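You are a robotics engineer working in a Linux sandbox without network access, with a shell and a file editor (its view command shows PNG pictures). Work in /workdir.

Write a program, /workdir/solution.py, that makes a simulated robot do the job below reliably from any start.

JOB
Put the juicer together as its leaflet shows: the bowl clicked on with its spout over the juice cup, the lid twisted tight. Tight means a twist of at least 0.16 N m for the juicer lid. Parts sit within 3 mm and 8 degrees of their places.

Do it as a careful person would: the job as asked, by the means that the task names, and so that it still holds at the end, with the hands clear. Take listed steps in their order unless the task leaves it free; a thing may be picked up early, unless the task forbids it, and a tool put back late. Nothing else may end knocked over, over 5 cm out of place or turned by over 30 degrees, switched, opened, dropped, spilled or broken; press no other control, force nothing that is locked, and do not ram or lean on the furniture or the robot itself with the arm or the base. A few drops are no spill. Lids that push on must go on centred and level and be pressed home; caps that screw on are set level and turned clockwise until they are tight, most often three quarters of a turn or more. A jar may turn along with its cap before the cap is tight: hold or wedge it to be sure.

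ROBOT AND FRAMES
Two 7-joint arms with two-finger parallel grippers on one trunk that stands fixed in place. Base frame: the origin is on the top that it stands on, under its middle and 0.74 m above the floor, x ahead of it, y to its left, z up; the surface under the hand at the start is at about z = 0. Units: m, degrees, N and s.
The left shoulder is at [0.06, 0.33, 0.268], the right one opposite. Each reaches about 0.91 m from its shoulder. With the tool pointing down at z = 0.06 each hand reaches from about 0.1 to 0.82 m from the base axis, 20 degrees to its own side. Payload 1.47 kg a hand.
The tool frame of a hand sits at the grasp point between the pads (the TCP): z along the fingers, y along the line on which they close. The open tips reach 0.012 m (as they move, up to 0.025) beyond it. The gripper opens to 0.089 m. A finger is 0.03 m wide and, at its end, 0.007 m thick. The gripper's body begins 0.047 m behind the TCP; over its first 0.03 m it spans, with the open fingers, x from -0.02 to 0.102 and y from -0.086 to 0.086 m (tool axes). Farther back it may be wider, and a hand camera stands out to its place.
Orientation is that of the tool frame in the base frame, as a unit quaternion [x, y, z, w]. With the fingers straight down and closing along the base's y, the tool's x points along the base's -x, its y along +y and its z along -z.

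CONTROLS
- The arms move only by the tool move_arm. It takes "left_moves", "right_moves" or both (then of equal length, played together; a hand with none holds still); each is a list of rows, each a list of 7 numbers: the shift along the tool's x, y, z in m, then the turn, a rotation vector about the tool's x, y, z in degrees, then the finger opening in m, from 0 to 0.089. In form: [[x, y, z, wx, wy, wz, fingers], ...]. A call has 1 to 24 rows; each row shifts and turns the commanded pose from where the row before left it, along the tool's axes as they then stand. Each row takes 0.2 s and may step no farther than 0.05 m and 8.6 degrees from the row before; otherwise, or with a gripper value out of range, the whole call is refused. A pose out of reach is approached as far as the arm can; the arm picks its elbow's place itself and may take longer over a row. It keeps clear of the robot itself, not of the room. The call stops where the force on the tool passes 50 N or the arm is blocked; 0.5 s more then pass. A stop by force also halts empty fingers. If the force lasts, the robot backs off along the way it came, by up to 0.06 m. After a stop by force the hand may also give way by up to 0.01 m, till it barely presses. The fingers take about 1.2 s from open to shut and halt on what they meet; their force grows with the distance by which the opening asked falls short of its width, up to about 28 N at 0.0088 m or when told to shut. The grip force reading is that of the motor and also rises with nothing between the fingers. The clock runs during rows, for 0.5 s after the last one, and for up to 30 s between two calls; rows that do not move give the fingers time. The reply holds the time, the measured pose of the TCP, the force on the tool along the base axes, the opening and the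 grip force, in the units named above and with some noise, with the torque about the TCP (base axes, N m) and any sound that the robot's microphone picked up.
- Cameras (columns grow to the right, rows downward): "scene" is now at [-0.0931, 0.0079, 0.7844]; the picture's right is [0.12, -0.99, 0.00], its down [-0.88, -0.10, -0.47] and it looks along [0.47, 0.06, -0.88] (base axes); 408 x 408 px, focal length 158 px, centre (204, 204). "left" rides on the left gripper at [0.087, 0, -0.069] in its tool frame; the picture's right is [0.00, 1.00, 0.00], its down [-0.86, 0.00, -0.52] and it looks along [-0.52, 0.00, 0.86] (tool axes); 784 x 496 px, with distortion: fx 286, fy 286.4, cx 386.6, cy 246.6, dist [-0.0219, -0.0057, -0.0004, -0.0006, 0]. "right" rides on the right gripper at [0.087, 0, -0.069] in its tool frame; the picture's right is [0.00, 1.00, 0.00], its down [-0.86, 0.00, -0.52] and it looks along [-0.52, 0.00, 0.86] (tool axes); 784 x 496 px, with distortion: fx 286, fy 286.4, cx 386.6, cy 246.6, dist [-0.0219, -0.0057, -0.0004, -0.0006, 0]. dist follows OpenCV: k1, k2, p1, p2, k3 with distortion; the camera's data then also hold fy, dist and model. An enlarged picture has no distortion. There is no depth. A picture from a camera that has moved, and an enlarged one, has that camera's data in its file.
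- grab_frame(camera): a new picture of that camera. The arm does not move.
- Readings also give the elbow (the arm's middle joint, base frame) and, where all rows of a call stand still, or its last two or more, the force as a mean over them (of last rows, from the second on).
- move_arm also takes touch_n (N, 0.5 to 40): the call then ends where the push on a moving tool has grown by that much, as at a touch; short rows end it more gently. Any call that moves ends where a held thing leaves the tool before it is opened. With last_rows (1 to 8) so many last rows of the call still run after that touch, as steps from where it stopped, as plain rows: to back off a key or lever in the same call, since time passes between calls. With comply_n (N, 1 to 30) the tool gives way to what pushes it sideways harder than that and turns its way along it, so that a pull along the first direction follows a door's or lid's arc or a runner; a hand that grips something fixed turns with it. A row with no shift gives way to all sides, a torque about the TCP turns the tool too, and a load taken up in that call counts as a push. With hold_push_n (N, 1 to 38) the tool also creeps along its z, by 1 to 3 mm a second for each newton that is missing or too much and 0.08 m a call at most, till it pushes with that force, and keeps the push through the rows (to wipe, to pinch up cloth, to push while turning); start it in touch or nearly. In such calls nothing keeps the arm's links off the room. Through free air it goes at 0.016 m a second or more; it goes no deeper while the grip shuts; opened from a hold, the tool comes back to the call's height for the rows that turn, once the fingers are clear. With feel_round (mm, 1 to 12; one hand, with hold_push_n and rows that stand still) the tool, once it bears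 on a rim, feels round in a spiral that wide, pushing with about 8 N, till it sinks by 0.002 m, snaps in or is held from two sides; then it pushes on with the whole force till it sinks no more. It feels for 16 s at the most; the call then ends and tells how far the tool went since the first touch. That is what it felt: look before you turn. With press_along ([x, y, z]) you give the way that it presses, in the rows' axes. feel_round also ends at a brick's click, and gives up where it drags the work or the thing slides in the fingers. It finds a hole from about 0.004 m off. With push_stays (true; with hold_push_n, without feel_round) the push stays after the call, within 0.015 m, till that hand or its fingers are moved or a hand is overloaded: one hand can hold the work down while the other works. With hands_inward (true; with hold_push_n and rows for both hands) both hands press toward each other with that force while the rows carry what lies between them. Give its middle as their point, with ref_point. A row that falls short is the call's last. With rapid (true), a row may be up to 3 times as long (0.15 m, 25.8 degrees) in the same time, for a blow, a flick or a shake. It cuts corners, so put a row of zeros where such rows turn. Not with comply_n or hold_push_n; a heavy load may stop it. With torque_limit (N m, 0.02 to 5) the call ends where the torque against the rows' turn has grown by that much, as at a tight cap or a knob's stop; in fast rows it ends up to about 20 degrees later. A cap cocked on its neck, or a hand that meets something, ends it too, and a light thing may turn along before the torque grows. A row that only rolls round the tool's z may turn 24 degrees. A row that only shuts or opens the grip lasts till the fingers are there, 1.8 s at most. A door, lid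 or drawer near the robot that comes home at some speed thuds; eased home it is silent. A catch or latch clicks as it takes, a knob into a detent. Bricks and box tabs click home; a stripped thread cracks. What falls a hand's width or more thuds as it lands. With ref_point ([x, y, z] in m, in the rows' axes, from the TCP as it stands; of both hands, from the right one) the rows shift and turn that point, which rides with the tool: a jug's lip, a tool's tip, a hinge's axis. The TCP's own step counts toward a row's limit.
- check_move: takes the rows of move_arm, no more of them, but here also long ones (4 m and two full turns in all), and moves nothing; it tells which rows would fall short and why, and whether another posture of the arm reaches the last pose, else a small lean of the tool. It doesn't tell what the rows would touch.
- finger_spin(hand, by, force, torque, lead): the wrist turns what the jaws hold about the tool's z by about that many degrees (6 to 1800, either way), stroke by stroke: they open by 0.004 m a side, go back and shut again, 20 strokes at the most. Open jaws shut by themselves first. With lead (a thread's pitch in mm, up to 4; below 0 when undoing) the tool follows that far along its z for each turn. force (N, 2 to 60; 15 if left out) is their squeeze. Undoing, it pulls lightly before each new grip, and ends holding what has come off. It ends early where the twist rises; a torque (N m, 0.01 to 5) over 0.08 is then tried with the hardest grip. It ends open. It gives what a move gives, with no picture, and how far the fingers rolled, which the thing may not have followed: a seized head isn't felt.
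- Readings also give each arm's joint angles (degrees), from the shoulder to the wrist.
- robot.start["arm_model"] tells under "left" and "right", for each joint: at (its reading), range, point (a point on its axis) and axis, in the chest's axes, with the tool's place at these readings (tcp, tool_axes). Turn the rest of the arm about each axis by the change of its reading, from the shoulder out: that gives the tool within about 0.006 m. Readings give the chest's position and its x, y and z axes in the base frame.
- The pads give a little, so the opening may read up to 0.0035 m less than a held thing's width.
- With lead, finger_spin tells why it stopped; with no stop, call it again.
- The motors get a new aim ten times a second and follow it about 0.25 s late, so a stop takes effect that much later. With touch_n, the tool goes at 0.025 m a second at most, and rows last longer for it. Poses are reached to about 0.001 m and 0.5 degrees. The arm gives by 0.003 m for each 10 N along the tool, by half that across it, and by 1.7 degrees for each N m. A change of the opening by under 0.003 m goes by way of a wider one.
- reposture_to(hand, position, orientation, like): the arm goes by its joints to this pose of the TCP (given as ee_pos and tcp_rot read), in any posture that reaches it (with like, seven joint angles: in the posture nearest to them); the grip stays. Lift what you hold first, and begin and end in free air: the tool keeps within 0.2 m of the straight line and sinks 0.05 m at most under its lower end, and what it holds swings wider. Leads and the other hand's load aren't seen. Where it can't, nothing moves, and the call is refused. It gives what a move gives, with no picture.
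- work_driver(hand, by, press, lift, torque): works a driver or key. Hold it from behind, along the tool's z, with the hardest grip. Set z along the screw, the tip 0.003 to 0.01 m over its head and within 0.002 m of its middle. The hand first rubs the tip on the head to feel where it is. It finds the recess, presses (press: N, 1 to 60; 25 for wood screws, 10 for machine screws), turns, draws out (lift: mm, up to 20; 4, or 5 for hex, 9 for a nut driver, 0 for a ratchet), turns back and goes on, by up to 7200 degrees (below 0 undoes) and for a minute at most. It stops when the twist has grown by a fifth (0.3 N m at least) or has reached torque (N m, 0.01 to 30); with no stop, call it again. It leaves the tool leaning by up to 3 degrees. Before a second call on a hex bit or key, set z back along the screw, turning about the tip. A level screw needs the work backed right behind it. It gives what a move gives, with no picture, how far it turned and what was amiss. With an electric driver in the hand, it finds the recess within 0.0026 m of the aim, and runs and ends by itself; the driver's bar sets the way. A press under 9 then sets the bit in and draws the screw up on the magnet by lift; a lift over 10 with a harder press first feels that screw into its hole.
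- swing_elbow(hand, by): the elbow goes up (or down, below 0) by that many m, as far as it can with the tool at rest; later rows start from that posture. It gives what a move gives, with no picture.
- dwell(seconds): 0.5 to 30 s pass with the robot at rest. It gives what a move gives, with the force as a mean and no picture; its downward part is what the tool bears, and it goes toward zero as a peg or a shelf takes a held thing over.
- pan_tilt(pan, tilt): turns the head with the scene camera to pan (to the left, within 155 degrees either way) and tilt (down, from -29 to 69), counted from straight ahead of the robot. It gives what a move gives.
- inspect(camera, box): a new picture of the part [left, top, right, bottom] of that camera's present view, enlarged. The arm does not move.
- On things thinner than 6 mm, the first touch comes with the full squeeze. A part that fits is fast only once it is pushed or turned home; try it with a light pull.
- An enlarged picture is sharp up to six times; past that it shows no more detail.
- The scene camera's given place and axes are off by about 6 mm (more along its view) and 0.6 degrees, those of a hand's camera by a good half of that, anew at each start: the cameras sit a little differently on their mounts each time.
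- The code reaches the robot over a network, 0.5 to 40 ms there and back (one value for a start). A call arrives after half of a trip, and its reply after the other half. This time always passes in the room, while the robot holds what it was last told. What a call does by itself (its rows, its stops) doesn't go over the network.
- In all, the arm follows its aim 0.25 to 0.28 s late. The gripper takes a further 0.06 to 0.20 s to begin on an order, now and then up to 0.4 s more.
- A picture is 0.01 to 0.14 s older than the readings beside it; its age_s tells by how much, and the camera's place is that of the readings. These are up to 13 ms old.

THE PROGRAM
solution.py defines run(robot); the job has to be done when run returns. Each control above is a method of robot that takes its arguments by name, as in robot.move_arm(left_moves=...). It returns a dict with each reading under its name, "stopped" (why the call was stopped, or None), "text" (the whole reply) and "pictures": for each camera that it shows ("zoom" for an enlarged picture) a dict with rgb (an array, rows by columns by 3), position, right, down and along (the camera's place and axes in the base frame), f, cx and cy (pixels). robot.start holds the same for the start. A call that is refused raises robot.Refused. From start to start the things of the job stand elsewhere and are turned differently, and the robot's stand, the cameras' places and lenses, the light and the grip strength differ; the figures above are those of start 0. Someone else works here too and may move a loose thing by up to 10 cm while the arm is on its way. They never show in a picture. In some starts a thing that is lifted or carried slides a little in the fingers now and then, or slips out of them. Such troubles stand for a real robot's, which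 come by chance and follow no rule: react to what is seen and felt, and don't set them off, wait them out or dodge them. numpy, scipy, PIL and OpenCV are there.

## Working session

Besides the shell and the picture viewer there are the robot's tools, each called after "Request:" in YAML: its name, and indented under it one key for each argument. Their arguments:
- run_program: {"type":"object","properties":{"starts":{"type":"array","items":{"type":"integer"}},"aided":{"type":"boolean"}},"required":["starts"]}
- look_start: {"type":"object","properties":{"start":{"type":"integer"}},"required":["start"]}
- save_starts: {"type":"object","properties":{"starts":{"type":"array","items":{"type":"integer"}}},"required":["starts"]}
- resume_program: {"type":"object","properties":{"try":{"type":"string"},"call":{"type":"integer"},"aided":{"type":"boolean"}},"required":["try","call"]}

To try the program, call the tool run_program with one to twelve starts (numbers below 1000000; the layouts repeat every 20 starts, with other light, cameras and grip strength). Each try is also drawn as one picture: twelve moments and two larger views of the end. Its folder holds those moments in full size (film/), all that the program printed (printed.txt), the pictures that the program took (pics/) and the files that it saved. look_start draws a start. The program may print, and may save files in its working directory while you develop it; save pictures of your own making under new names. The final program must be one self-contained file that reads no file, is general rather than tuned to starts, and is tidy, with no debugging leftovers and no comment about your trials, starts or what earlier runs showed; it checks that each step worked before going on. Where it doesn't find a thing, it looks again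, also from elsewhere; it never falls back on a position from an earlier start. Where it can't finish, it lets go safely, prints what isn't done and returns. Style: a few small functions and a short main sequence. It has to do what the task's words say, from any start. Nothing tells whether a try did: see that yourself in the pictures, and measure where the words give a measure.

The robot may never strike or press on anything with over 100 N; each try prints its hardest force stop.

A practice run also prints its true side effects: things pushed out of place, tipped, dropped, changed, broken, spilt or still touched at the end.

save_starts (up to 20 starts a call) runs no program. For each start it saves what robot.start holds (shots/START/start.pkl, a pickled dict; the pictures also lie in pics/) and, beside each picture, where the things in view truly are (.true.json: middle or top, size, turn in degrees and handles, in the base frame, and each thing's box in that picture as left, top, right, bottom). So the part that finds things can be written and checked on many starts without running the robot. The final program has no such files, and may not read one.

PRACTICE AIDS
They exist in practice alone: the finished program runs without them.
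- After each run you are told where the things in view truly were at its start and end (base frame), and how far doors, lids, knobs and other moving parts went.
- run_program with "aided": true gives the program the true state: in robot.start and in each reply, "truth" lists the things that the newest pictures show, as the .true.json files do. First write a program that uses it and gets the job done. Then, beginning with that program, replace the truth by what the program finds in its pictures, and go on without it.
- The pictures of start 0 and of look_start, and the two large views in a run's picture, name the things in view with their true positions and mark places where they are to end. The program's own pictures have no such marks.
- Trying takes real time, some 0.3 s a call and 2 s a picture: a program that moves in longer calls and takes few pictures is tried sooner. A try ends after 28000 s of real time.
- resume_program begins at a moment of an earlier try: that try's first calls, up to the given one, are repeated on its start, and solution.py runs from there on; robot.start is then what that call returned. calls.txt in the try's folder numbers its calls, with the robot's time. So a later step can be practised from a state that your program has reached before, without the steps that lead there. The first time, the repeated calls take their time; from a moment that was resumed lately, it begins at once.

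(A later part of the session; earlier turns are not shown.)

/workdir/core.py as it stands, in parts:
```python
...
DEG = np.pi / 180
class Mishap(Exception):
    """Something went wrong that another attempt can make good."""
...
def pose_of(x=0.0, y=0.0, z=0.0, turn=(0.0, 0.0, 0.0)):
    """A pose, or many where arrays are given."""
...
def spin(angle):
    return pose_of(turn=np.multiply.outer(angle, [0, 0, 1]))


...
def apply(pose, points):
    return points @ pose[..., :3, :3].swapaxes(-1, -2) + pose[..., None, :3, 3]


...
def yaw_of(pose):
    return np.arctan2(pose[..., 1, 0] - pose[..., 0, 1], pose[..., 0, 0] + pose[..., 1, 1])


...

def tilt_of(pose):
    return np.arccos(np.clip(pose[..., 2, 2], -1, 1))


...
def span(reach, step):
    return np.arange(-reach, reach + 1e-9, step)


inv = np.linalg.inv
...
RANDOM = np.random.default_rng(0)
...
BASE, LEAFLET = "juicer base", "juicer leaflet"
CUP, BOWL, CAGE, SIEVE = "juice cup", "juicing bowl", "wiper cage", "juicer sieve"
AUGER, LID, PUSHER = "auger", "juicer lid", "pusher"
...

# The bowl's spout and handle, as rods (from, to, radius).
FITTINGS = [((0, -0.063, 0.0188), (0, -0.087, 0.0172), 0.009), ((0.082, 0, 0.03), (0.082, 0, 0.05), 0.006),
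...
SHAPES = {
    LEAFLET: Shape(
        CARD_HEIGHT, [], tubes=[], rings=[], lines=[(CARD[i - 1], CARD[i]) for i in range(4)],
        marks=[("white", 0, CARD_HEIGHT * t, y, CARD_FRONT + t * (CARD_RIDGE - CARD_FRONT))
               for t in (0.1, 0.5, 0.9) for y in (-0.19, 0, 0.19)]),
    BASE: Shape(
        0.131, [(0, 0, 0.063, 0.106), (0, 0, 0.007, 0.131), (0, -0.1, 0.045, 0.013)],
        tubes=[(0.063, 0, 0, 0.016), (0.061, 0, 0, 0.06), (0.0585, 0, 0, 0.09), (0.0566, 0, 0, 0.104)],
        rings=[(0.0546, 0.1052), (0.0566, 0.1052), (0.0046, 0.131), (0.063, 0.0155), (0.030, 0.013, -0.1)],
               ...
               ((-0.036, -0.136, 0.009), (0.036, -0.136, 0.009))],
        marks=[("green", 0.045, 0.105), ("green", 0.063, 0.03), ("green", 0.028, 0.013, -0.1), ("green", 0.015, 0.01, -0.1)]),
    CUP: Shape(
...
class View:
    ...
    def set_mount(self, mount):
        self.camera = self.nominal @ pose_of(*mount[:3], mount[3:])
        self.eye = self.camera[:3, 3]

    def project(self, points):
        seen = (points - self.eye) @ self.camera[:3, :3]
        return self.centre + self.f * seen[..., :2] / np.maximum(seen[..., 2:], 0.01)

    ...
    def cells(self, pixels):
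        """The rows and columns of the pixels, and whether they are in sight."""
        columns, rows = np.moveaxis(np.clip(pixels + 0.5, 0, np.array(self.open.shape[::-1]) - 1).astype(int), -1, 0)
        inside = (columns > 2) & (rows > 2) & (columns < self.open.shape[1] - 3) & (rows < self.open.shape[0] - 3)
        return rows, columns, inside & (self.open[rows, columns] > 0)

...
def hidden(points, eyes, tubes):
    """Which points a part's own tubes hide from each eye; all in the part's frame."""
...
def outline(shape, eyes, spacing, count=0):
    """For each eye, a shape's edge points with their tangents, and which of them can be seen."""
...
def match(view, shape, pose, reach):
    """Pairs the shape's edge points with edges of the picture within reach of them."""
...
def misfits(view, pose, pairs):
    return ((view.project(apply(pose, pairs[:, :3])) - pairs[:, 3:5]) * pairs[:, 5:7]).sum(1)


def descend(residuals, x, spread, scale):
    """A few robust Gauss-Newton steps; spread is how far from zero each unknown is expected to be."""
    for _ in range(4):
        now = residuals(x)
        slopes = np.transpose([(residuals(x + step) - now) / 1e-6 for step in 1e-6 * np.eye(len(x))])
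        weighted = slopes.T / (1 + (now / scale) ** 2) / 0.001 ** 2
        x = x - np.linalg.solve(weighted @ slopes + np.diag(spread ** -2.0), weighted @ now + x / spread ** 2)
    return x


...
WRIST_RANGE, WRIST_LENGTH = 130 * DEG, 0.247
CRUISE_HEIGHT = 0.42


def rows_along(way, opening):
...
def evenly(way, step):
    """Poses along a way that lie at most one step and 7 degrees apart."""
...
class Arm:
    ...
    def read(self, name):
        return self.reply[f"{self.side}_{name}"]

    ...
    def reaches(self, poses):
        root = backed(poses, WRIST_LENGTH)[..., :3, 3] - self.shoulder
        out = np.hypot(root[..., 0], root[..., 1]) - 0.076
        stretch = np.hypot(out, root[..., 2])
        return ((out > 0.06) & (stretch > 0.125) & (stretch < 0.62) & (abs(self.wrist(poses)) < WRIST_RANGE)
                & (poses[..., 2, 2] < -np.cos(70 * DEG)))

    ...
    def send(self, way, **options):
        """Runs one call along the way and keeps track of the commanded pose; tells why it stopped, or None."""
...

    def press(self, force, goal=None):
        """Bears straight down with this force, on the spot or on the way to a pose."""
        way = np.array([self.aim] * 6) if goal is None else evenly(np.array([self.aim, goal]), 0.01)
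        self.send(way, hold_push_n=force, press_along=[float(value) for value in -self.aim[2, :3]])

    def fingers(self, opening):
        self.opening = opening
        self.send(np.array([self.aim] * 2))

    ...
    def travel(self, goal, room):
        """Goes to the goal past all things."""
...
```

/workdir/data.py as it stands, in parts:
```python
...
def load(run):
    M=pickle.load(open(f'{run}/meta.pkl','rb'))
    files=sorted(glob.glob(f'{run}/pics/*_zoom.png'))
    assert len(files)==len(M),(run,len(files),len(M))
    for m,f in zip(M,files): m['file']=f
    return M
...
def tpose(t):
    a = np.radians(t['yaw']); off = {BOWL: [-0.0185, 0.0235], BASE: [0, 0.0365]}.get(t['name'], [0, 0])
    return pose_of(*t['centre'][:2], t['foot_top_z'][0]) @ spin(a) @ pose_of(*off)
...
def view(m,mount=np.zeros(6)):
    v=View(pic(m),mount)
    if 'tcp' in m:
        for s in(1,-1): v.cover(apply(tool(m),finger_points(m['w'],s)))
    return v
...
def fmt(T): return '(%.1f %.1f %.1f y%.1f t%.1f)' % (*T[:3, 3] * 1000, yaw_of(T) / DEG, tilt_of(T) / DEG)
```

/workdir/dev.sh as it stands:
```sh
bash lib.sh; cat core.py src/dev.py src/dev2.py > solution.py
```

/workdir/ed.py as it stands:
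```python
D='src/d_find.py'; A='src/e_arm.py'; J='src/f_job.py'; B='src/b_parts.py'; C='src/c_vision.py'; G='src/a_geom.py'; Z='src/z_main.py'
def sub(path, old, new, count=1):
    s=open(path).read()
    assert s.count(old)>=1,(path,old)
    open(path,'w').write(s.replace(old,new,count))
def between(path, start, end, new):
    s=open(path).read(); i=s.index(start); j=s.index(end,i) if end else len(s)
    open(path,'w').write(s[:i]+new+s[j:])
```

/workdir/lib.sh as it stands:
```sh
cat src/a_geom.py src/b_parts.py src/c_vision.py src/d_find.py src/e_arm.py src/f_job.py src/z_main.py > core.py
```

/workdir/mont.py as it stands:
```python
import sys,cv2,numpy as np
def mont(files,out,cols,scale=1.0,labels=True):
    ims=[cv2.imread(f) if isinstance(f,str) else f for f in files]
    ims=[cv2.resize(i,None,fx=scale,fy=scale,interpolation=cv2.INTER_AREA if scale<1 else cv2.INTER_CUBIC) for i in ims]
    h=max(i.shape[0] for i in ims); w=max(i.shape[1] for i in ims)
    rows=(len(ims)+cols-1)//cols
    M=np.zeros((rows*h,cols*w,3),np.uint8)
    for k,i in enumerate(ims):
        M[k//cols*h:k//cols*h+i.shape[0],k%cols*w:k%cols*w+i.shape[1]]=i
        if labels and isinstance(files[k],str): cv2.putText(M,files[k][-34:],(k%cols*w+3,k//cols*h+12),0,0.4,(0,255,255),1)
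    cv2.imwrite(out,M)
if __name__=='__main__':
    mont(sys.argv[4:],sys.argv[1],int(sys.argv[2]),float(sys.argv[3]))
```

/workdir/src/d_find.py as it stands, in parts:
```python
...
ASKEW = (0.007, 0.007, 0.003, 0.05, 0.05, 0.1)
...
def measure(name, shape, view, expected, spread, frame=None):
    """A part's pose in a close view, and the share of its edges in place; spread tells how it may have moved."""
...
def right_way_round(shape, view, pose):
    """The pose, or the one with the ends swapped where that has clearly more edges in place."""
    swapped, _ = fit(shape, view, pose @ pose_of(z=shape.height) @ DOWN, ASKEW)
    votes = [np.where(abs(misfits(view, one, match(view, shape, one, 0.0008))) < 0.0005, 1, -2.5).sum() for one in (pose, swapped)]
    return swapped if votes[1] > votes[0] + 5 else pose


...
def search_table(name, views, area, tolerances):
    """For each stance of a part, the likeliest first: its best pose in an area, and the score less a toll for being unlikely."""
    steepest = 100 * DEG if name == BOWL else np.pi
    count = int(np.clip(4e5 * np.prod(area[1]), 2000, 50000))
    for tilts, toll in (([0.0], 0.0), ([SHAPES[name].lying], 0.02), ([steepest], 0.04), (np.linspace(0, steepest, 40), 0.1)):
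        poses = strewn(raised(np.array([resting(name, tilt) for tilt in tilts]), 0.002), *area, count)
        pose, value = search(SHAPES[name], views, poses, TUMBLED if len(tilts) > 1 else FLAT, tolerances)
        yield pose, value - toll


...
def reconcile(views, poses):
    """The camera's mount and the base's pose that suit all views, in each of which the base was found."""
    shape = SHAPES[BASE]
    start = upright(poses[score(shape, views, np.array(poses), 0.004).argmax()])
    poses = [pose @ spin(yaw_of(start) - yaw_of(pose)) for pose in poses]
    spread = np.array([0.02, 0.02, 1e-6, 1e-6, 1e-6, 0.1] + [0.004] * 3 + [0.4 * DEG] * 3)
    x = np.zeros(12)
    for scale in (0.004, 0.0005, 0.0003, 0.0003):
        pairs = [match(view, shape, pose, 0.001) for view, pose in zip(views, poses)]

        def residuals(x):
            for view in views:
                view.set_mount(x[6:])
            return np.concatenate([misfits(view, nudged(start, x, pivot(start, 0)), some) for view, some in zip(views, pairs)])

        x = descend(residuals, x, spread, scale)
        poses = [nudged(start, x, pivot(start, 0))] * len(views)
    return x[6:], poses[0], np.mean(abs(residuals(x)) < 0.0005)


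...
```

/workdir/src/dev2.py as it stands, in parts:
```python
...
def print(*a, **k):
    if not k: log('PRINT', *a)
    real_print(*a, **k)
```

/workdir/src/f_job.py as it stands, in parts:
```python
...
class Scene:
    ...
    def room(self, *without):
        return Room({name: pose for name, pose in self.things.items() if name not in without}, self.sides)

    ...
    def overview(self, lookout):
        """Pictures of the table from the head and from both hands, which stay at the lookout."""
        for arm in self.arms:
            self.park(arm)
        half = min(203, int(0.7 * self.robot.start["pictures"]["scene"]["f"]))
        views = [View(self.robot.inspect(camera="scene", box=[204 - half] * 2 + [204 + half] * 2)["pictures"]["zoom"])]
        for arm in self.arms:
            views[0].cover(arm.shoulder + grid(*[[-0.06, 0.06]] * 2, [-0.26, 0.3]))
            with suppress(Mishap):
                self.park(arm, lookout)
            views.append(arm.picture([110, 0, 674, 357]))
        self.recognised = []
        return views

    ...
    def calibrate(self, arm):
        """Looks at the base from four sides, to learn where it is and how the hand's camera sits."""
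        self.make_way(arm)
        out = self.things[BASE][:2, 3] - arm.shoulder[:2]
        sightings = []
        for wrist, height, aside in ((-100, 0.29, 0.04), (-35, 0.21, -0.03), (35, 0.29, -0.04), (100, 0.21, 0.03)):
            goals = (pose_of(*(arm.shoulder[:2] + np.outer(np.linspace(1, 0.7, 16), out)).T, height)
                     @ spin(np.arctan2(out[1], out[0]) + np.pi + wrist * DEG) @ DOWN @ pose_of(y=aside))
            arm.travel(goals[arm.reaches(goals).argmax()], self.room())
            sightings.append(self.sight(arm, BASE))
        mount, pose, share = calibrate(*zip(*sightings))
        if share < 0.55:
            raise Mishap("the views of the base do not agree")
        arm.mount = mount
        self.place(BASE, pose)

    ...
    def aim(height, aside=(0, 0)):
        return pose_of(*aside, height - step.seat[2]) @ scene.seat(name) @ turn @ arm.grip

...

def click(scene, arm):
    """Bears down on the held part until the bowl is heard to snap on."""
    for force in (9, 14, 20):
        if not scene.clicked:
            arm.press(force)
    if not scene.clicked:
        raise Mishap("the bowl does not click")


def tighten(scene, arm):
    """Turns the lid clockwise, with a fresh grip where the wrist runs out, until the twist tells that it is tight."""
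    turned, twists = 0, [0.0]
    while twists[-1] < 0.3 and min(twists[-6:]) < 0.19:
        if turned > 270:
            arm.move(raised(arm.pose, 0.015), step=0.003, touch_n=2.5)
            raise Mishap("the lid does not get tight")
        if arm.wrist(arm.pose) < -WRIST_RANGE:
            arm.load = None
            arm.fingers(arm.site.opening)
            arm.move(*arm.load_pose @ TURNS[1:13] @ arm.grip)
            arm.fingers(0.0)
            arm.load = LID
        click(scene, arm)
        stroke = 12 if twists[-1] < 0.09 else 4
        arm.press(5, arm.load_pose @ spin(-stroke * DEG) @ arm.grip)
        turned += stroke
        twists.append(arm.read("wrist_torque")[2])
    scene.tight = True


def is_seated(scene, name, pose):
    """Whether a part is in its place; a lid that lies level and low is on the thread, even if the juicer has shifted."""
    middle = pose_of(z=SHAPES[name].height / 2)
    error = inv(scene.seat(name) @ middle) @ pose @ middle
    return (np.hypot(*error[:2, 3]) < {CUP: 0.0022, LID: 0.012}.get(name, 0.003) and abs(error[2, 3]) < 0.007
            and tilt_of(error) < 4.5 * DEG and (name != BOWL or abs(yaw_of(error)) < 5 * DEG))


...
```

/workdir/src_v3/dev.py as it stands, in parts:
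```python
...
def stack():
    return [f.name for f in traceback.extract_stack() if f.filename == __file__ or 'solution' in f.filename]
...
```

```bash
cd /workdir && cat > t22.py <<'EOF'
from data import *
from mont import mont
import sys
out=[]
for run,side in [a.split(':') for a in sys.argv[1:]]:
    M=[m for m in load('runs/'+run) if 'calibrate' in m['stack'] and m['cam']==side][-4:]
    views=[view(m) for m in M]; T=tpose(M[0]['truth'][BASE])
    poses=[measure(BASE,SHAPES[BASE],v,T,ASKEW)[0] for v in views]
    mount,pose,share=calibrate(views,poses)
    print(run,side,(mount*[1e3,1e3,1e3,57,57,57]).round(2),fmt(inv(T)@pose),share)
    for m,v in zip(M,views):
        v.set_mount(mount); img=cv2.resize(cv2.imread(m['file']),None,fx=2,fy=2,interpolation=cv2.INTER_CUBIC)
        E,k=outline(SHAPES[BASE],apply(inv(pose),v.eye[None])[0],0.003)
        for u in v.project(apply(pose,E[k][:,:3])): cv2.circle(img,tuple(np.round(2*u+.5).astype(int).tolist()),1,(0,0,255),-1)
        c=(2*v.project(apply(pose,np.array([[0,-.1,.009]])))[0]).astype(int)
        out.append(cv2.getRectSubPix(img,(400,400),(float(c[0]),float(c[1]))))
mont(out,'v/a.png',4,1)
EOF
python t22.py 024_start7:right 023_start3:left
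```

```text
024_start7 right [-2.57 -0.67 -6.02 -0.11  0.02  0.39] (-0.0 -0.4 -0.0 y1.4 t0.0) 0.814176245210728
023_start3 left [-1.22 -1.26  4.27 -0.08 -0.24  0.36] (0.4 0.1 0.0 y-0.7 t0.0) 0.850250626566416
```

View /workdir/v/a.png

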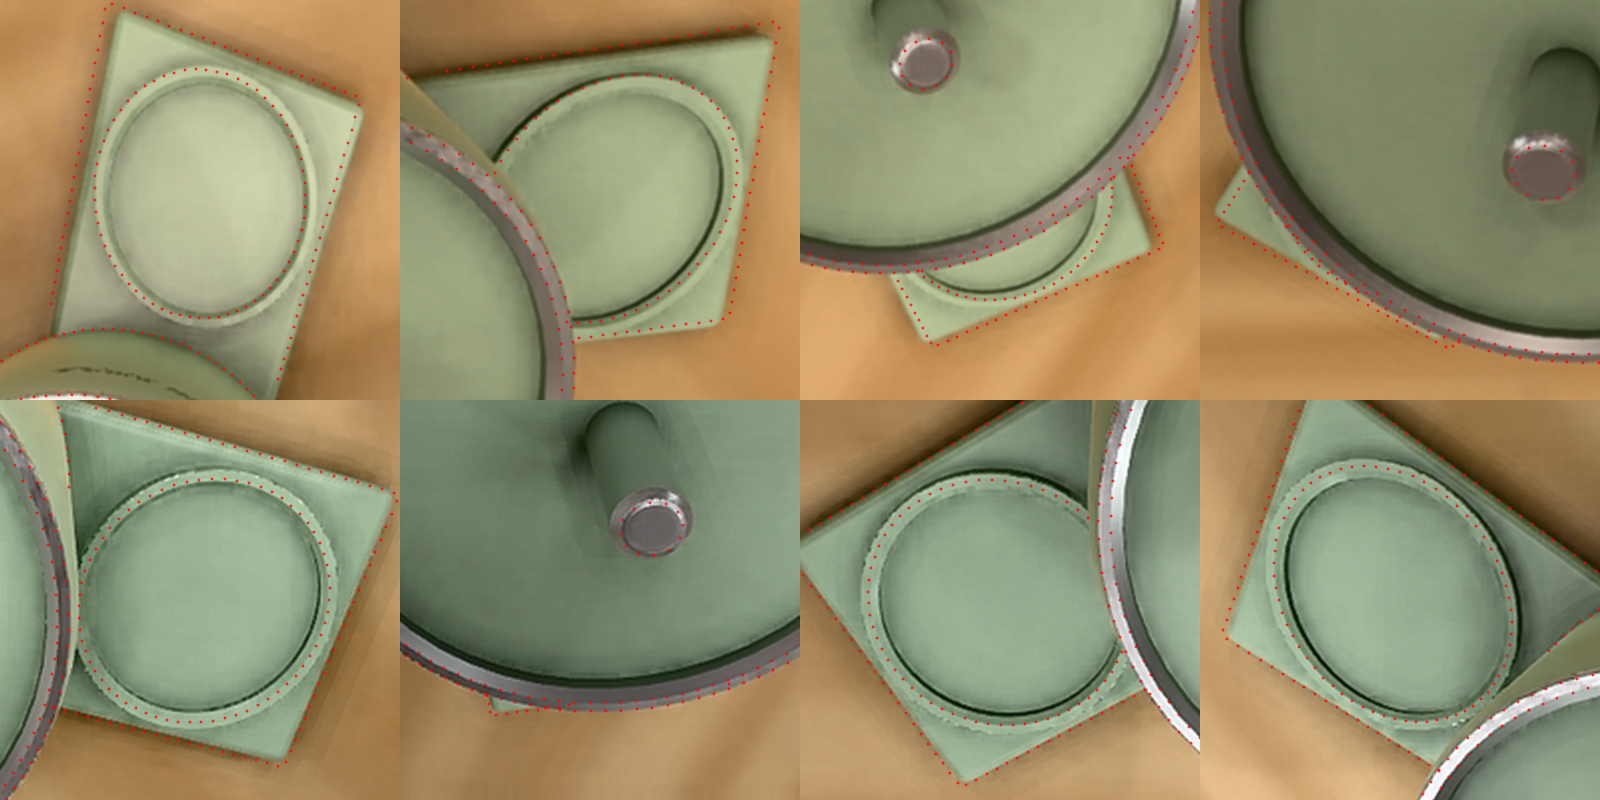

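```bash
cd /workdir && cat > t23.py <<'EOF'
from data import *
from mont import mont
import glob,pickle
sets=[]
for run in sorted(glob.glob('runs/02[4]*'))+['runs/023_start3','runs/021_start0','runs/021_start4','runs/021_start5','runs/021_start6']:
  for side in ('left','right'):
    M=[m for m in load(run) if 'calibrate' in m['stack'] and m['cam']==side][-4:]
    if len(M)<4: continue
    views=[view(m) for m in M]; T=tpose(M[0]['truth'][BASE])
    poses=[measure(BASE,SHAPES[BASE],v,T,ASKEW)[0] for v in views]
    mount,pose,share=calibrate(views,poses)
    sets.append((run,side,M,mount,pose,T,poses))
pickle.dump(sets,open('sets.pkl','wb'))
EOF
time python t23.py; cat > t24.py <<'EOF'
from data import *
from mont import mont
import pickle
sets=pickle.load(open('sets.pkl','rb'))
def acc(rs,zs,y0,good):
    A=np.zeros((len(zs),len(rs))); N=A+1e-9
    a=np.linspace(0,2*np.pi,60,endpoint=False)
    for run,side,M,mount,pose,T,_ in sets:
        if good and abs(yaw_of(inv(T)@pose))>.45*DEG: continue
        for m in M:
            v=view(m,mount); g=np.sqrt((cv2.Sobel(v.image,-1,1,0)**2+cv2.Sobel(v.image,-1,0,1)**2).sum(-1)); g=np.minimum(g,.3)
            R,Z,Aa=np.meshgrid(rs,zs,a); P=np.stack([R*np.cos(Aa),y0+R*np.sin(Aa),Z],-1).reshape(-1,3)
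            ok=~hidden(P,apply(inv(pose),v.eye[None])[0],[(0.05,0,0,0.1)] if not y0 else SHAPES[BASE].tubes)
            r,c,s=v.cells(v.project(apply(pose,P))); s&=ok
            A+=(g[r,c]*s).reshape(R.shape).sum(-1); N+=s.reshape(R.shape).sum(-1)
    A/=N
    from scipy.ndimage import maximum_filter
    pk=(A==maximum_filter(A,5))&(A>.45*A.max())
    print([(round(rs[j]*1e3,1),round(zs[i]*1e3,1),round(A[i,j],3)) for i,j in zip(*np.nonzero(pk))])
    return cv2.resize(cv2.applyColorMap((255*(A-A.min())/np.ptp(A)).astype('u1')[::-1],cv2.COLORMAP_JET),(480,480),interpolation=0)
s=np.arange(-.006,.0061,.0002)
mont([acc(.054+s,.104+s,0,0),acc(.0061+s,.129+s,0,0),acc(.061+s,.013+s,0,0),acc(.03+s,.011+s,-.1,1)],'v/a.png',4,.8)
EOF
python t24.py | sed 's/np.float64//g'
```

```text
[((53.6), (98.0), (0.261)), ((55.6), (98.4), (0.243)), ((52.2), (100.6), (0.273)), ((54.0), (100.6), (0.258)), ((52.6), (103.8), (0.267)), ((54.6), (105.4), (0.273)), ((56.6), (105.4), (0.289)), ((51.4), (105.6), (0.221)), ((54.8), (108.0), (0.257)), ((53.8), (109.4), (0.234))]
[((0.1), (123.0), (0.245)), ((6.1), (129.8), (0.247)), ((4.7), (131.0), (0.266))]
[((67.0), (7.0), (0.132)), ((67.0), (9.4), (0.132)), ((67.0), (10.4), (0.132)), ((63.0), (11.6), (0.241)), ((67.0), (11.8), (0.132)), ((63.0), (13.0), (0.243)), ((67.0), (13.2), (0.131)), ((63.0), (14.2), (0.243)), ((67.0), (14.4), (0.131)), ((63.0), (14.8), (0.244)), ((63.2), (15.6), (0.244)), ((63.0), (16.4), (0.244)), ((67.0), (17.2), (0.131)), ((63.0), (17.4), (0.244)), ((67.0), (19.0), (0.13))]
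[((29.6), (5.0), (0.259)), ((30.6), (5.4), (0.258)), ((29.6), (5.6), (0.259)), ((36.0), (5.8), (0.159)), ((30.4), (6.4), (0.258)), ((28.0), (7.8), (0.242)), ((30.0), (8.2), (0.26)), ((36.0), (8.4), (0.163)), ((35.8), (9.0), (0.164)), ((29.2), (11.6), (0.265)), ((29.4), (13.4), (0.264)), ((27.4), (13.8), (0.219)), ((31.6), (13.8), (0.245)), ((33.8), (13.8), (0.163)), ((34.0), (14.6), (0.164)), ((33.8), (15.2), (0.164))]
real	3m16.664s
user	3m16.632s
sys	0m0.325s
```

View /workdir/v/a.png

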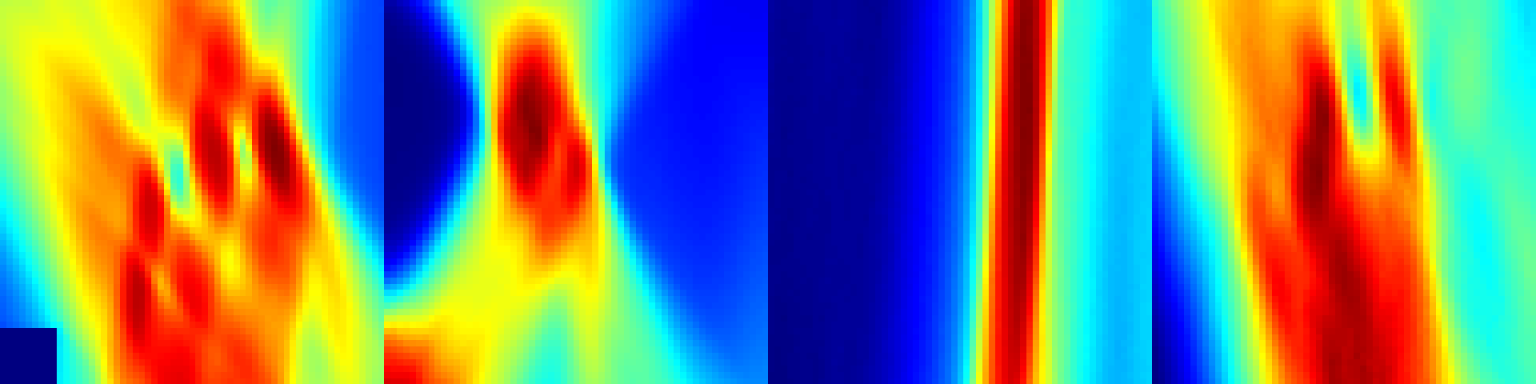

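```bash
cd /workdir && cat > t25.py <<'EOF'
from data import *
from mont import mont
import pickle
sets=pickle.load(open('sets.pkl','rb'))
from scipy.ndimage import maximum_filter
def acc(rs,zs,kind):
    A=np.zeros((len(zs),len(rs))); N=A+1e-9
    for run,side,M,mount,pose,T,_ in sets:
        if abs(yaw_of(inv(T)@pose))>.45*DEG: continue
        for m in M:
            v=view(m,mount); g=np.sqrt((cv2.Sobel(v.image,-1,1,0)**2+cv2.Sobel(v.image,-1,0,1)**2).sum(-1)); g=np.minimum(g,.3)
            R,Z,t=np.meshgrid(rs,zs,np.linspace(-1,1,30))
            P=np.stack([R*np.sign(t),-.07-.06*abs(t),Z] if kind else [.03*t,-R,Z],-1).reshape(-1,3)
            ok=~hidden(P,apply(inv(pose),v.eye[None])[0],SHAPES[BASE].tubes)
            r,c,s=v.cells(v.project(apply(pose,P))); s&=ok
            A+=(g[r,c]*s).reshape(R.shape).sum(-1); N+=s.reshape(R.shape).sum(-1)
    A/=N
    pk=(A==maximum_filter(A,5))&(A>.45*A.max())
    print([(round(rs[j]*1e3,1),round(zs[i]*1e3,1),round(A[i,j],3)) for i,j in zip(*np.nonzero(pk))])
    return cv2.resize(cv2.applyColorMap((255*(A-A.min())/np.ptp(A)).astype('u1')[::-1],cv2.COLORMAP_JET),(480,480),interpolation=0)
s=np.arange(-.006,.0061,.0002)
mont([acc(.035+s,.006+s,1),acc(.135+s,.006+s,0)],'v/a.png',4,.6)
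EOF
python t25.py | sed 's/np.float64//g'
```

```text
[((29.2), (0.0), (0.175)), ((29.2), (0.6), (0.175)), ((29.2), (2.2), (0.176)), ((37.0), (3.2), (0.26)), ((29.4), (3.4), (0.174)), ((29.4), (4.0), (0.173)), ((36.8), (4.0), (0.26)), ((29.2), (6.2), (0.168)), ((29.0), (7.2), (0.164)), ((35.4), (8.2), (0.293)), ((29.0), (9.6), (0.163)), ((30.2), (10.2), (0.144)), ((29.0), (11.8), (0.159))]
[((129.4), (0.0), (0.175)), ((135.2), (0.0), (0.153)), ((129.2), (1.0), (0.177)), ((130.0), (1.6), (0.177)), ((129.0), (1.8), (0.177)), ((129.0), (2.4), (0.176)), ((130.2), (2.8), (0.177)), ((129.2), (5.0), (0.177)), ((135.4), (8.2), (0.297))]
```

```bash
cd /workdir && cat > /tmp/e5.py <<'EOF'
from ed import *
between(B,"        tubes=[(0.063, 0, 0, 0.016)","        marks=[(\"green\", 0.045",'''        tubes=[(0.063, 0, 0, 0.016), (0.061, 0, 0, 0.06), (0.0585, 0, 0, 0.09), (0.0566, 0.052, 0, 0.1035), (0.0566, 0, 0, 0.1)],
        rings=[(0.0566, 0.1053), (0.0546, 0.1053), (0.0526, 0.1038), (0.0521, 0.1006), (0.0047, 0.131), (0.0061, 0.1298),
               (0.063, 0.0155), (0.0293, 0.0128, -0.1), (0.0317, 0.013, -0.1)],
        lines=list(zip(PLATE, PLATE[1:])),
''')
sub(B,"# The bowl's spout",'''PLATE = [(0.0354, -0.06, 0.0082), (0.0354, -0.1354, 0.0082), (-0.0354, -0.1354, 0.0082), (-0.0354, -0.06, 0.0082)]

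# The bowl's spout''')
EOF
python /tmp/e5.py; bash lib.sh; cat > t26.py <<'EOF'
from data import *
import pickle,sys
sets=pickle.load(open('sets.pkl','rb'))
k=int(sys.argv[1])
for run,side,M,mount0,pose0,T,poses in sets[k::2]:
    views=[view(m) for m in M]
    st=pose_of(*RANDOM.normal(size=2)*.004)@T@spin(RANDOM.normal()*2*DEG)
    poses=[measure(BASE,SHAPES[BASE],v,st,ASKEW)[0] for v in views]
    mount,pose,share=calibrate(views,poses)
    e0,e=inv(T)@pose0,inv(T)@pose
    print(run[5:],side[0],(mount*[1e3,1e3,1e3,57,57,57]).round(1),'was %.1f %.1f y%.1f  now %.1f %.1f y%.1f  %.2f'%(*e0[:2,3]*1e3,yaw_of(e0)/DEG,*e[:2,3]*1e3,yaw_of(e)/DEG,share),flush=True)
EOF
(OMP_NUM_THREADS=1 python t26.py 0 > /tmp/o0 & OMP_NUM_THREADS=1 python t26.py 1 > /tmp/o1; wait); sort /tmp/o0 /tmp/o1
```

```text
021_start0 l [-2.1 -2.1 -3.2 -0.1  0.2 -0.3] was 0.2 -0.2 y0.7  now 0.2 -0.2 y0.2  0.93
021_start0 r [ 3.7  0.7 -3.8  0.2  0.3 -0.2] was -0.2 0.1 y1.2  now -0.3 0.1 y0.3  0.89
021_start4 l [ 1.1  2.9  4.6  0.1 -0.4 -0.1] was 0.4 0.5 y-1.6  now 0.4 0.3 y-0.4  0.80
021_start4 r [-0.9  3.9 -0.1  0.3  0.3  0.1] was 1.0 0.7 y-0.5  now 0.9 0.6 y-0.2  0.77
021_start5 l [ 1.5  1.3  4.2 -0.3  0.1  0. ] was -0.1 -0.3 y0.0  now -0.1 -0.4 y0.2  0.87
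021_start5 r [ 0.6 -1.  -2.6 -0.   0.6 -0.3] was 0.8 -0.6 y-0.1  now 0.8 -0.7 y0.5  0.87
021_start6 l [-0.2 -2.6 -1.6 -0.1 -0.3 -0.3] was 0.5 -0.0 y0.5  now 0.5 -0.0 y-0.4  0.92
021_start6 r [ 1.  -3.   6.6 -0.2  0.1  0.2] was -0.1 -0.4 y-0.1  now -0.1 -0.5 y-0.3  0.91
023_start3 l [-1.3 -0.8  4.5  0.  -0.2  0.4] was 0.4 0.1 y-0.9  now 0.4 0.0 y-0.6  0.91
023_start3 r [-0.9  1.5  1.   0.2 -0.1 -0.1] was -0.2 0.3 y-1.0  now -0.2 0.2 y-0.5  0.91
024_start1 l [ 2.1 -1.   0.7  0.   0.4 -0.3] was -1.0 0.6 y0.5  now -0.9 0.6 y0.5  0.90
024_start1 r [ 0.8 -3.   6.   0.   0.6 -0.5] was -2.0 1.4 y0.5  now -2.0 1.3 y0.6  0.83
024_start10 l [-0.4  2.4 -6.7 -0.3 -0.4 -0.1] was -0.5 0.0 y-0.1  now -0.5 0.0 y0.1  0.87
024_start10 r [-4.7  1.2  6.1 -0.1  0.2 -0.3] was -0.4 -0.6 y0.1  now -0.4 -0.7 y0.0  0.90
024_start11 l [-1.3  2.3 -6.  -0.   0.1 -0.1] was -0.5 0.1 y0.8  now -0.5 0.1 y0.1  0.91
024_start11 r [ 4.  -2.9  5.5  0.3  0.1 -0. ] was -0.8 0.4 y0.1  now -0.8 0.3 y0.1  0.92
024_start12 l [ 3.1 -5.3 -2.9 -0.2 -0.6  0. ] was 0.0 0.1 y-0.7  now 0.0 0.1 y0.6  0.88
024_start12 r [-1.   1.1  6.  -0.5 -0.1  0.3] was 0.3 -0.3 y0.5  now 0.3 -0.4 y0.4  0.85
024_start13 l [-2.9 -0.7 -1.5  0.5  0.3 -0.2] was 0.7 -0.6 y-0.2  now 0.7 -0.6 y0.1  0.91
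024_start13 r [-0.4  0.3 -4.6  0.3  0.3  0.4] was 0.7 0.1 y-0.4  now 0.7 0.0 y-0.2  0.90
024_start7 l [-1.5 -0.5 -3.6  0.2  0.  -0.2] was -0.0 -0.1 y1.4  now -0.0 -0.1 y0.3  0.93
024_start7 r [-2.6 -0.5 -6.  -0.1  0.   0.4] was -0.0 -0.4 y1.7  now -0.0 -0.4 y1.6  0.83
024_start8 l [ 4.3  1.3  6.2 -0.   0.   0.5] was -0.1 0.5 y0.7  now -0.1 0.5 y-0.4  0.92
024_start8 r [-0.6  2.2 -4.6 -0.1 -0.4  0.2] was -0.8 0.7 y-0.3  now -0.8 0.7 y-0.5  0.91
024_start9 l [-0.3  2.2  3.2 -0.3 -0.1 -0.3] was 0.0 0.3 y0.1  now 0.0 0.3 y0.4  0.89
024_start9 r [-1.2 -1.8 -4.  -0.1  0.3  0.2] was -0.5 1.2 y0.6  now -0.5 1.4 y0.2  0.77
```

```bash
cd /workdir && cat > /tmp/e6.py <<'EOF'
from ed import *
sub(D,'''    poses = [pose @ spin(yaw_of(start) - yaw_of(pose)) for pose in poses]
''','''    headings = yaw_of(start) + span(3 * DEG, 0.2 * DEG)
    heading = max(headings, key=lambda heading: sum(in_place(shape, view, facing(pose, heading)).sum() for view, pose in zip(views, poses)))
    start, *poses = [facing(pose, heading) for pose in (start, *poses)]
''')
sub(D,'''    votes = [np.where(abs(misfits(view, one, match(view, shape, one, 0.0008))) < 0.0005, 1, -2.5).sum() for one in (pose, swapped)]
''','''    votes = [np.where(in_place(shape, view, one), 1, -2.5).sum() for one in (pose, swapped)]
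''')
sub(C,'''def descend(''','''def in_place(shape, view, pose):
    """Which of the shape's edge points have an edge of the picture right by them."""
    return abs(misfits(view, pose, match(view, shape, pose, 0.0008))) < 0.0005


def descend(''')
sub(G,'''def tilt_of(''','''def facing(pose, heading):
    return pose @ spin(heading - yaw_of(pose))


def tilt_of(''')
sub(D,"steepest = 100 * DEG if name == BOWL else np.pi","steepest = 100 * DEG if name in (CUP, BOWL, CAGE) else np.pi")
sub(J,"((-100, 0.29, 0.04), (-35, 0.21, -0.03), (35, 0.29, -0.04), (100, 0.21, 0.03))","((-100, 0.29, 0.07), (-35, 0.21, -0.04), (35, 0.29, -0.08), (100, 0.21, 0.04))")
sub(J,'''            arm.travel(goals[arm.reaches(goals).argmax()], self.room())
            sightings''','''            with suppress(Mishap):
                arm.travel(goals[arm.reaches(goals).argmax()], self.room())
            sightings''')
between(A,"    def press(self","    def fingers(",'''    def press(self, force, goal=None):
        """Bears straight down with this force, on the spot or on the way to a pose, yielding to a push from the side."""
        goal = pose_of(*GIVE * np.array(self.read("force")[:2])) @ (self.aim if goal is None else goal)
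        way = evenly(np.array([self.aim, goal]), 0.01)
        way = np.array([*way, *[goal] * (4 * (len(way) < 3))])
        self.send(way, hold_push_n=force, press_along=[float(value) for value in -self.aim[2, :3]])

''')
sub(A,"CRUISE_HEIGHT = 0.42\n","CRUISE_HEIGHT = 0.42\nGIVE = 0.00012      # how far the hand yields for each N of a push from the side\n")
between(J,"def click(","def tighten",'''def click(scene, arm):
    """Bears down on the held part, working it about in a small spiral, until the bowl is heard to snap on."""
    middle = arm.pose
    for turn in range(13):
        if not scene.clicked:
            arm.press(10, pose_of(*0.00025 * turn * np.array([np.cos(turn), np.sin(turn)])) @ middle)
    if not scene.clicked:
        raise Mishap("the bowl does not click")


''')
sub(J,"{CUP: 0.0022, LID: 0.012}","{CUP: 0.0025, BOWL: 0.008, LID: 0.012}")
sub(J,'''    """Whether a part is in its place; a lid that lies level and low is on the thread, even if the juicer has shifted."""''',
'''    """Whether a part is in its place; a bowl or lid that lies level and low is, even if the juicer has shifted a little."""''')
EOF
python /tmp/e6.py; bash dev.sh; sed -i 's/sets\[k::2\]/[s for s in sets if s[0][-2:] in ("t7","t3","t4")][k::2]/' t26.py; (OMP_NUM_THREADS=1 python t26.py 0 > /tmp/o0 & OMP_NUM_THREADS=1 python t26.py 1 > /tmp/o1; wait); sort /tmp/o0 /tmp/o1
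```

```text
021_start4 l [ 1.1  2.9  4.6  0.1 -0.4 -0.1] was 0.4 0.5 y-1.6  now 0.4 0.3 y-0.4  0.81
021_start4 r [-0.9  3.9 -0.1  0.3  0.3  0.1] was 1.0 0.7 y-0.5  now 0.9 0.6 y-0.2  0.77
023_start3 l [-1.3 -0.8  4.5  0.  -0.2  0.4] was 0.4 0.1 y-0.9  now 0.4 0.0 y-0.6  0.91
023_start3 r [-0.9  1.5  1.   0.2 -0.1 -0.1] was -0.2 0.3 y-1.0  now -0.2 0.2 y-0.5  0.91
024_start7 l [-1.5 -0.5 -3.6  0.2  0.  -0.2] was -0.0 -0.1 y1.4  now -0.0 -0.1 y0.3  0.93
024_start7 r [-2.5 -0.3 -6.  -0.  -0.   0.4] was -0.0 -0.4 y1.7  now -0.0 -0.4 y0.2  0.90
```

Request:
run_program:
  starts: [7,14,15,16,17,18,19]
  aided: true

```text
start 7: the program ran to its end; ended at 519 s after 324 calls; force stops 0; side effects: none; picture: runs/028_start7/film.png
truly, at the start (base frame, m): juicer base middle [0.191, 0.107, 0.066], turned 49.0 degrees; wiper cage middle [0.426, 0.499, 0.042], turned -13.0 degrees; juicer sieve middle [0.32, -0.427, 0.043], turned -67.0 degrees; auger middle [0.541, -0.304, 0.039], turned 115.0 degrees; pusher middle [0.24, 0.447, 0.042], turned -105.0 degrees; juice cup middle [0.267, 0.346, 0.037], turned -104.0 degrees; juicing bowl middle [0.293, -0.25, 0.047], turned -165.0 degrees; juicer lid middle [0.408, 0.351, 0.041], turned -90.0 degrees; juicer leaflet middle [0.496, 0.05, 0.133], turned -90.0 degrees; right juicer tray middle [0.351, -0.33, 0.006], turned -95.0 degrees; left juicer tray middle [0.313, 0.415, 0.006], turned -90.0 degrees
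truly, at the end (base frame, m): juicer base middle [0.191, 0.107, 0.066], turned 49.0 degrees; wiper cage middle [0.164, 0.131, 0.142], turned -114.0 degrees; juicer sieve middle [0.165, 0.13, 0.143], turned -97.0 degrees; pusher middle [0.164, 0.131, 0.225], turned 155.0 degrees; juice cup middle [0.24, 0.066, 0.042], turned -123.0 degrees; juicing bowl middle [0.194, 0.13, 0.143], turned 51.0 degrees; juicer lid middle [0.163, 0.131, 0.21], turned 87.0 degrees; right juicer tray middle [0.35, -0.33, 0.006], turned -95.0 degrees; left juicer tray middle [0.313, 0.415, 0.006], turned -90.0 degrees
the juice cup is in place
the juicing bowl is in place
the fingers met something at the wiper cage; trying again
the wiper cage is in place
the juicer sieve is in place
the auger is in place
the bowl does not click; trying again
the bowl does not click; trying again
the juicer lid is in place
the pusher is in place

start 14: the program ran to its end; ended at 399 s after 250 calls; force stops 0; side effects: none; picture: runs/028_start14/film.png
truly, at the start (base frame, m): juicer base middle [0.212, -0.012, 0.066], turned 5.0 degrees; wiper cage middle [0.418, 0.479, 0.042], turned -90.0 degrees; juicer sieve middle [0.446, -0.371, 0.043], turned 41.0 degrees; auger middle [0.218, -0.373, 0.043], turned 54.0 degrees; pusher middle [0.209, 0.396, 0.042], turned 142.0 degrees; juice cup middle [0.345, 0.056, 0.033], turned 102.0 degrees; juicing bowl middle [0.293, -0.24, 0.047], turned 95.0 degrees; juicer lid middle [0.236, 0.185, 0.037], turned -171.0 degrees; juicer leaflet middle [0.496, 0.05, 0.133], turned -90.0 degrees; right juicer tray middle [0.323, -0.326, 0.006], turned -93.0 degrees; left juicer tray middle [0.308, 0.415, 0.006], turned -90.0 degrees
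truly, at the end (base frame, m): juicer base middle [0.212, -0.012, 0.066], turned 5.0 degrees; wiper cage middle [0.208, 0.024, 0.142], turned -177.0 degrees; juicer sieve middle [0.207, 0.023, 0.143], turned 112.0 degrees; pusher middle [0.208, 0.025, 0.225], turned 53.0 degrees; juice cup middle [0.218, -0.074, 0.042], turned 5.0 degrees; juicing bowl middle [0.23, 0.002, 0.143], turned 6.0 degrees; juicer lid middle [0.209, 0.024, 0.21], turned 121.0 degrees; right juicer tray middle [0.323, -0.326, 0.006], turned -93.0 degrees; left juicer tray middle [0.308, 0.415, 0.006], turned -90.0 degrees
the juice cup is in place
the juicing bowl is in place
the wiper cage is in place
the juicer sieve is in place
the auger is in place
the juicer lid is in place
the pusher is in place

start 15: the program ran to its end; ended at 402 s after 248 calls; force stops 0; side effects: none; picture: runs/028_start15/film.png
truly, at the start (base frame, m): juicer base middle [0.246, 0.135, 0.066], turned -70.0 degrees; wiper cage middle [0.194, 0.511, 0.042], turned -101.0 degrees; juicer sieve middle [0.205, -0.36, 0.043], turned -126.0 degrees; auger middle [0.255, -0.039, 0.039], turned -125.0 degrees; pusher middle [0.34, 0.528, 0.042], turned -73.0 degrees; juice cup middle [0.249, 0.377, 0.037], turned -128.0 degrees; juicing bowl middle [0.256, -0.175, 0.047], turned 86.0 degrees; juicer lid middle [0.385, 0.389, 0.041], turned -88.0 degrees; juicer leaflet middle [0.496, 0.1, 0.133], turned -90.0 degrees; right juicer tray middle [0.308, -0.265, 0.006], turned -90.0 degrees; left juicer tray middle [0.308, 0.465, 0.006], turned -90.0 degrees
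truly, at the end (base frame, m): juicer base middle [0.246, 0.135, 0.066], turned -70.0 degrees; wiper cage middle [0.28, 0.147, 0.142], turned 172.0 degrees; juicer sieve middle [0.281, 0.146, 0.143], turned -169.0 degrees; pusher middle [0.279, 0.147, 0.225], turned -31.0 degrees; juice cup middle [0.185, 0.113, 0.042], turned 110.0 degrees; juicing bowl middle [0.263, 0.121, 0.143], turned -71.0 degrees; juicer lid middle [0.28, 0.147, 0.21], turned 112.0 degrees; left juicer tray middle [0.308, 0.465, 0.006], turned -90.0 degrees; right juicer tray middle [0.308, -0.265, 0.006], turned -90.0 degrees
the juice cup is in place
the juicing bowl is in place
the wiper cage is in place
the juicer sieve is in place
the auger is in place
the juicer lid is in place
the pusher is in place

start 16: the program ran to its end; ended at 675 s after 417 calls; force stops 0; side effects: none; picture: runs/028_start16/film.png
truly, at the start (base frame, m): juicer base middle [0.303, 0.102, 0.066], turned -117.0 degrees; wiper cage middle [0.454, 0.55, 0.042], turned -78.0 degrees; juicer sieve middle [0.28, -0.336, 0.043], turned 91.0 degrees; auger middle [0.577, -0.224, 0.039], turned -156.0 degrees; pusher middle [0.251, 0.56, 0.042], turned 38.0 degrees; juice cup middle [0.571, 0.385, 0.033], turned 22.0 degrees; juicing bowl middle [0.285, -0.175, 0.047], turned -169.0 degrees; juicer lid middle [0.395, 0.398, 0.041], turned -77.0 degrees; juicer leaflet middle [0.546, 0.1, 0.133], turned -90.0 degrees; left juicer tray middle [0.343, 0.472, 0.006], turned -91.0 degrees; right juicer tray middle [0.358, -0.265, 0.006], turned -90.0 degrees
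truly, at the end (base frame, m): juicer base middle [0.303, 0.102, 0.066], turned -117.0 degrees; wiper cage middle [0.334, 0.085, 0.142], turned -156.0 degrees; juicer sieve middle [0.333, 0.085, 0.143], turned 148.0 degrees; pusher middle [0.335, 0.085, 0.225], turned 66.0 degrees; juice cup middle [0.246, 0.13, 0.042], turned 80.0 degrees; juicing bowl middle [0.305, 0.08, 0.143], turned -118.0 degrees; juicer lid middle [0.335, 0.085, 0.21], turned 171.0 degrees; right juicer tray middle [0.358, -0.265, 0.006], turned -90.0 degrees; left juicer tray middle [0.343, 0.472, 0.006], turned -91.0 degrees
the juice cup is in place
the juicing bowl is in place
the wiper cage is in place
the juicer sieve is in place
the auger is in place
the juicer lid is in place
the pusher is in place

start 17: the program ran to its end; ended at 536 s after 355 calls; force stops 4, the hardest at 53 N; side effects: none; picture: runs/028_start17/film.png
truly, at the start (base frame, m): juicer base middle [0.245, 0.06, 0.066], turned 123.0 degrees; wiper cage middle [0.44, 0.539, 0.042], turned -90.0 degrees; juicer sieve middle [0.483, -0.312, 0.043], turned -99.0 degrees; auger middle [0.243, -0.433, 0.039], turned -168.0 degrees; pusher middle [0.598, 0.443, 0.038], turned 99.0 degrees; juice cup middle [0.285, 0.41, 0.037], turned -14.0 degrees; juicing bowl middle [0.262, -0.228, 0.047], turned -12.0 degrees; juicer lid middle [0.436, 0.409, 0.041], turned -90.0 degrees; juicer leaflet middle [0.546, 0.1, 0.133], turned -90.0 degrees; right juicer tray middle [0.358, -0.265, 0.006], turned -90.0 degrees; left juicer tray middle [0.341, 0.473, 0.006], turned -90.0 degrees
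truly, at the end (base frame, m): juicer base middle [0.245, 0.06, 0.066], turned 123.0 degrees; wiper cage middle [0.215, 0.04, 0.142], turned 150.0 degrees; juicer sieve middle [0.216, 0.04, 0.143], turned -31.0 degrees; pusher middle [0.214, 0.039, 0.226], turned -117.0 degrees; juice cup middle [0.298, 0.094, 0.042], turned -28.0 degrees; juicing bowl middle [0.225, 0.069, 0.143], turned 122.0 degrees; juicer lid middle [0.214, 0.04, 0.211], turned 150.0 degrees; left juicer tray middle [0.341, 0.473, 0.006], turned -90.0 degrees; right juicer tray middle [0.358, -0.265, 0.006], turned -90.0 degrees
the juice cup is in place
the juicing bowl is in place
the wiper cage is in place
the juicer sieve is in place
the auger has left the fingers; trying again
the auger is in place
the juicer lid is in place
the fingers met something at the pusher; trying again
the left hand did not get through; trying again
the left hand did not get through; trying again
the left hand did not get through; trying again
the pusher needs another grip; trying again
the pusher is in place

start 18: the program ran to its end; ended at 394 s after 244 calls; force stops 0; side effects: none; picture: runs/028_start18/film.png
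truly, at the start (base frame, m): juicer base middle [0.308, 0.036, 0.066], turned -74.0 degrees; wiper cage middle [0.462, 0.439, 0.042], turned -27.0 degrees; juicer sieve middle [0.403, -0.364, 0.043], turned 130.0 degrees; auger middle [0.293, -0.429, 0.039], turned -169.0 degrees; pusher middle [0.291, 0.547, 0.042], turned -124.0 degrees; juice cup middle [0.309, 0.45, 0.037], turned 57.0 degrees; juicing bowl middle [0.292, -0.17, 0.047], turned 104.0 degrees; juicer lid middle [0.35, 0.262, 0.037], turned -88.0 degrees; juicer leaflet middle [0.546, 0.1, 0.133], turned -90.0 degrees; right juicer tray middle [0.358, -0.265, 0.006], turned -90.0 degrees; left juicer tray middle [0.358, 0.465, 0.006], turned -90.0 degrees
truly, at the end (base frame, m): juicer base middle [0.308, 0.036, 0.066], turned -74.0 degrees; wiper cage middle [0.344, 0.045, 0.142], turned -89.0 degrees; juicer sieve middle [0.343, 0.045, 0.143], turned -163.0 degrees; pusher middle [0.342, 0.045, 0.226], turned -97.0 degrees; juice cup middle [0.247, 0.017, 0.042], turned -43.0 degrees; juicing bowl middle [0.325, 0.021, 0.143], turned -75.0 degrees; juicer lid middle [0.343, 0.046, 0.211], turned -156.0 degrees; left juicer tray middle [0.358, 0.465, 0.006], turned -90.0 degrees; right juicer tray middle [0.358, -0.265, 0.006], turned -90.0 degrees
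the juice cup is in place
the juicing bowl is in place
the wiper cage is in place
the juicer sieve is in place
the auger is in place
the juicer lid is in place
the pusher is in place

start 19: the program ran to its end; ended at 506 s after 321 calls; force stops 0; side effects: none; picture: runs/028_start19/film.png
truly, at the start (base frame, m): juicer base middle [0.298, 0.013, 0.066], turned 21.0 degrees; wiper cage middle [0.345, 0.26, 0.038], turned 1.0 degrees; juicer sieve middle [0.242, -0.19, 0.043], turned 120.0 degrees; auger middle [0.263, -0.316, 0.043], turned -34.0 degrees; pusher middle [0.583, 0.49, 0.038], turned -149.0 degrees; juice cup middle [0.244, 0.47, 0.037], turned -55.0 degrees; juicing bowl middle [0.453, -0.32, 0.047], turned 86.0 degrees; juicer lid middle [0.447, 0.407, 0.041], turned -90.0 degrees; right juicer tray middle [0.325, -0.269, 0.006], turned -89.0 degrees; juicer leaflet middle [0.546, 0.1, 0.133], turned -90.0 degrees
truly, at the end (base frame, m): juicer base middle [0.298, 0.013, 0.066], turned 21.0 degrees; wiper cage middle [0.284, 0.047, 0.142], turned -40.0 degrees; juicer sieve middle [0.283, 0.048, 0.143], turned 136.0 degrees; pusher middle [0.285, 0.047, 0.226], turned -85.0 degrees; juice cup middle [0.32, -0.048, 0.042], turned -62.0 degrees; juicing bowl middle [0.311, 0.031, 0.143], turned 20.0 degrees; juicer lid middle [0.285, 0.047, 0.211], turned 166.0 degrees; left juicer tray middle [0.353, 0.473, 0.006], turned -90.0 degrees; right juicer tray middle [0.325, -0.269, 0.006], turned -89.0 degrees
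the juice cup is in place
the juicing bowl is in place
the wiper cage is in place
the juicer sieve is in place
the auger is in place
the juicer lid is in place
the pusher has left the fingers; trying again
the pusher has left the fingers; trying again
the pusher needs another grip; trying again
the pusher is in place
```

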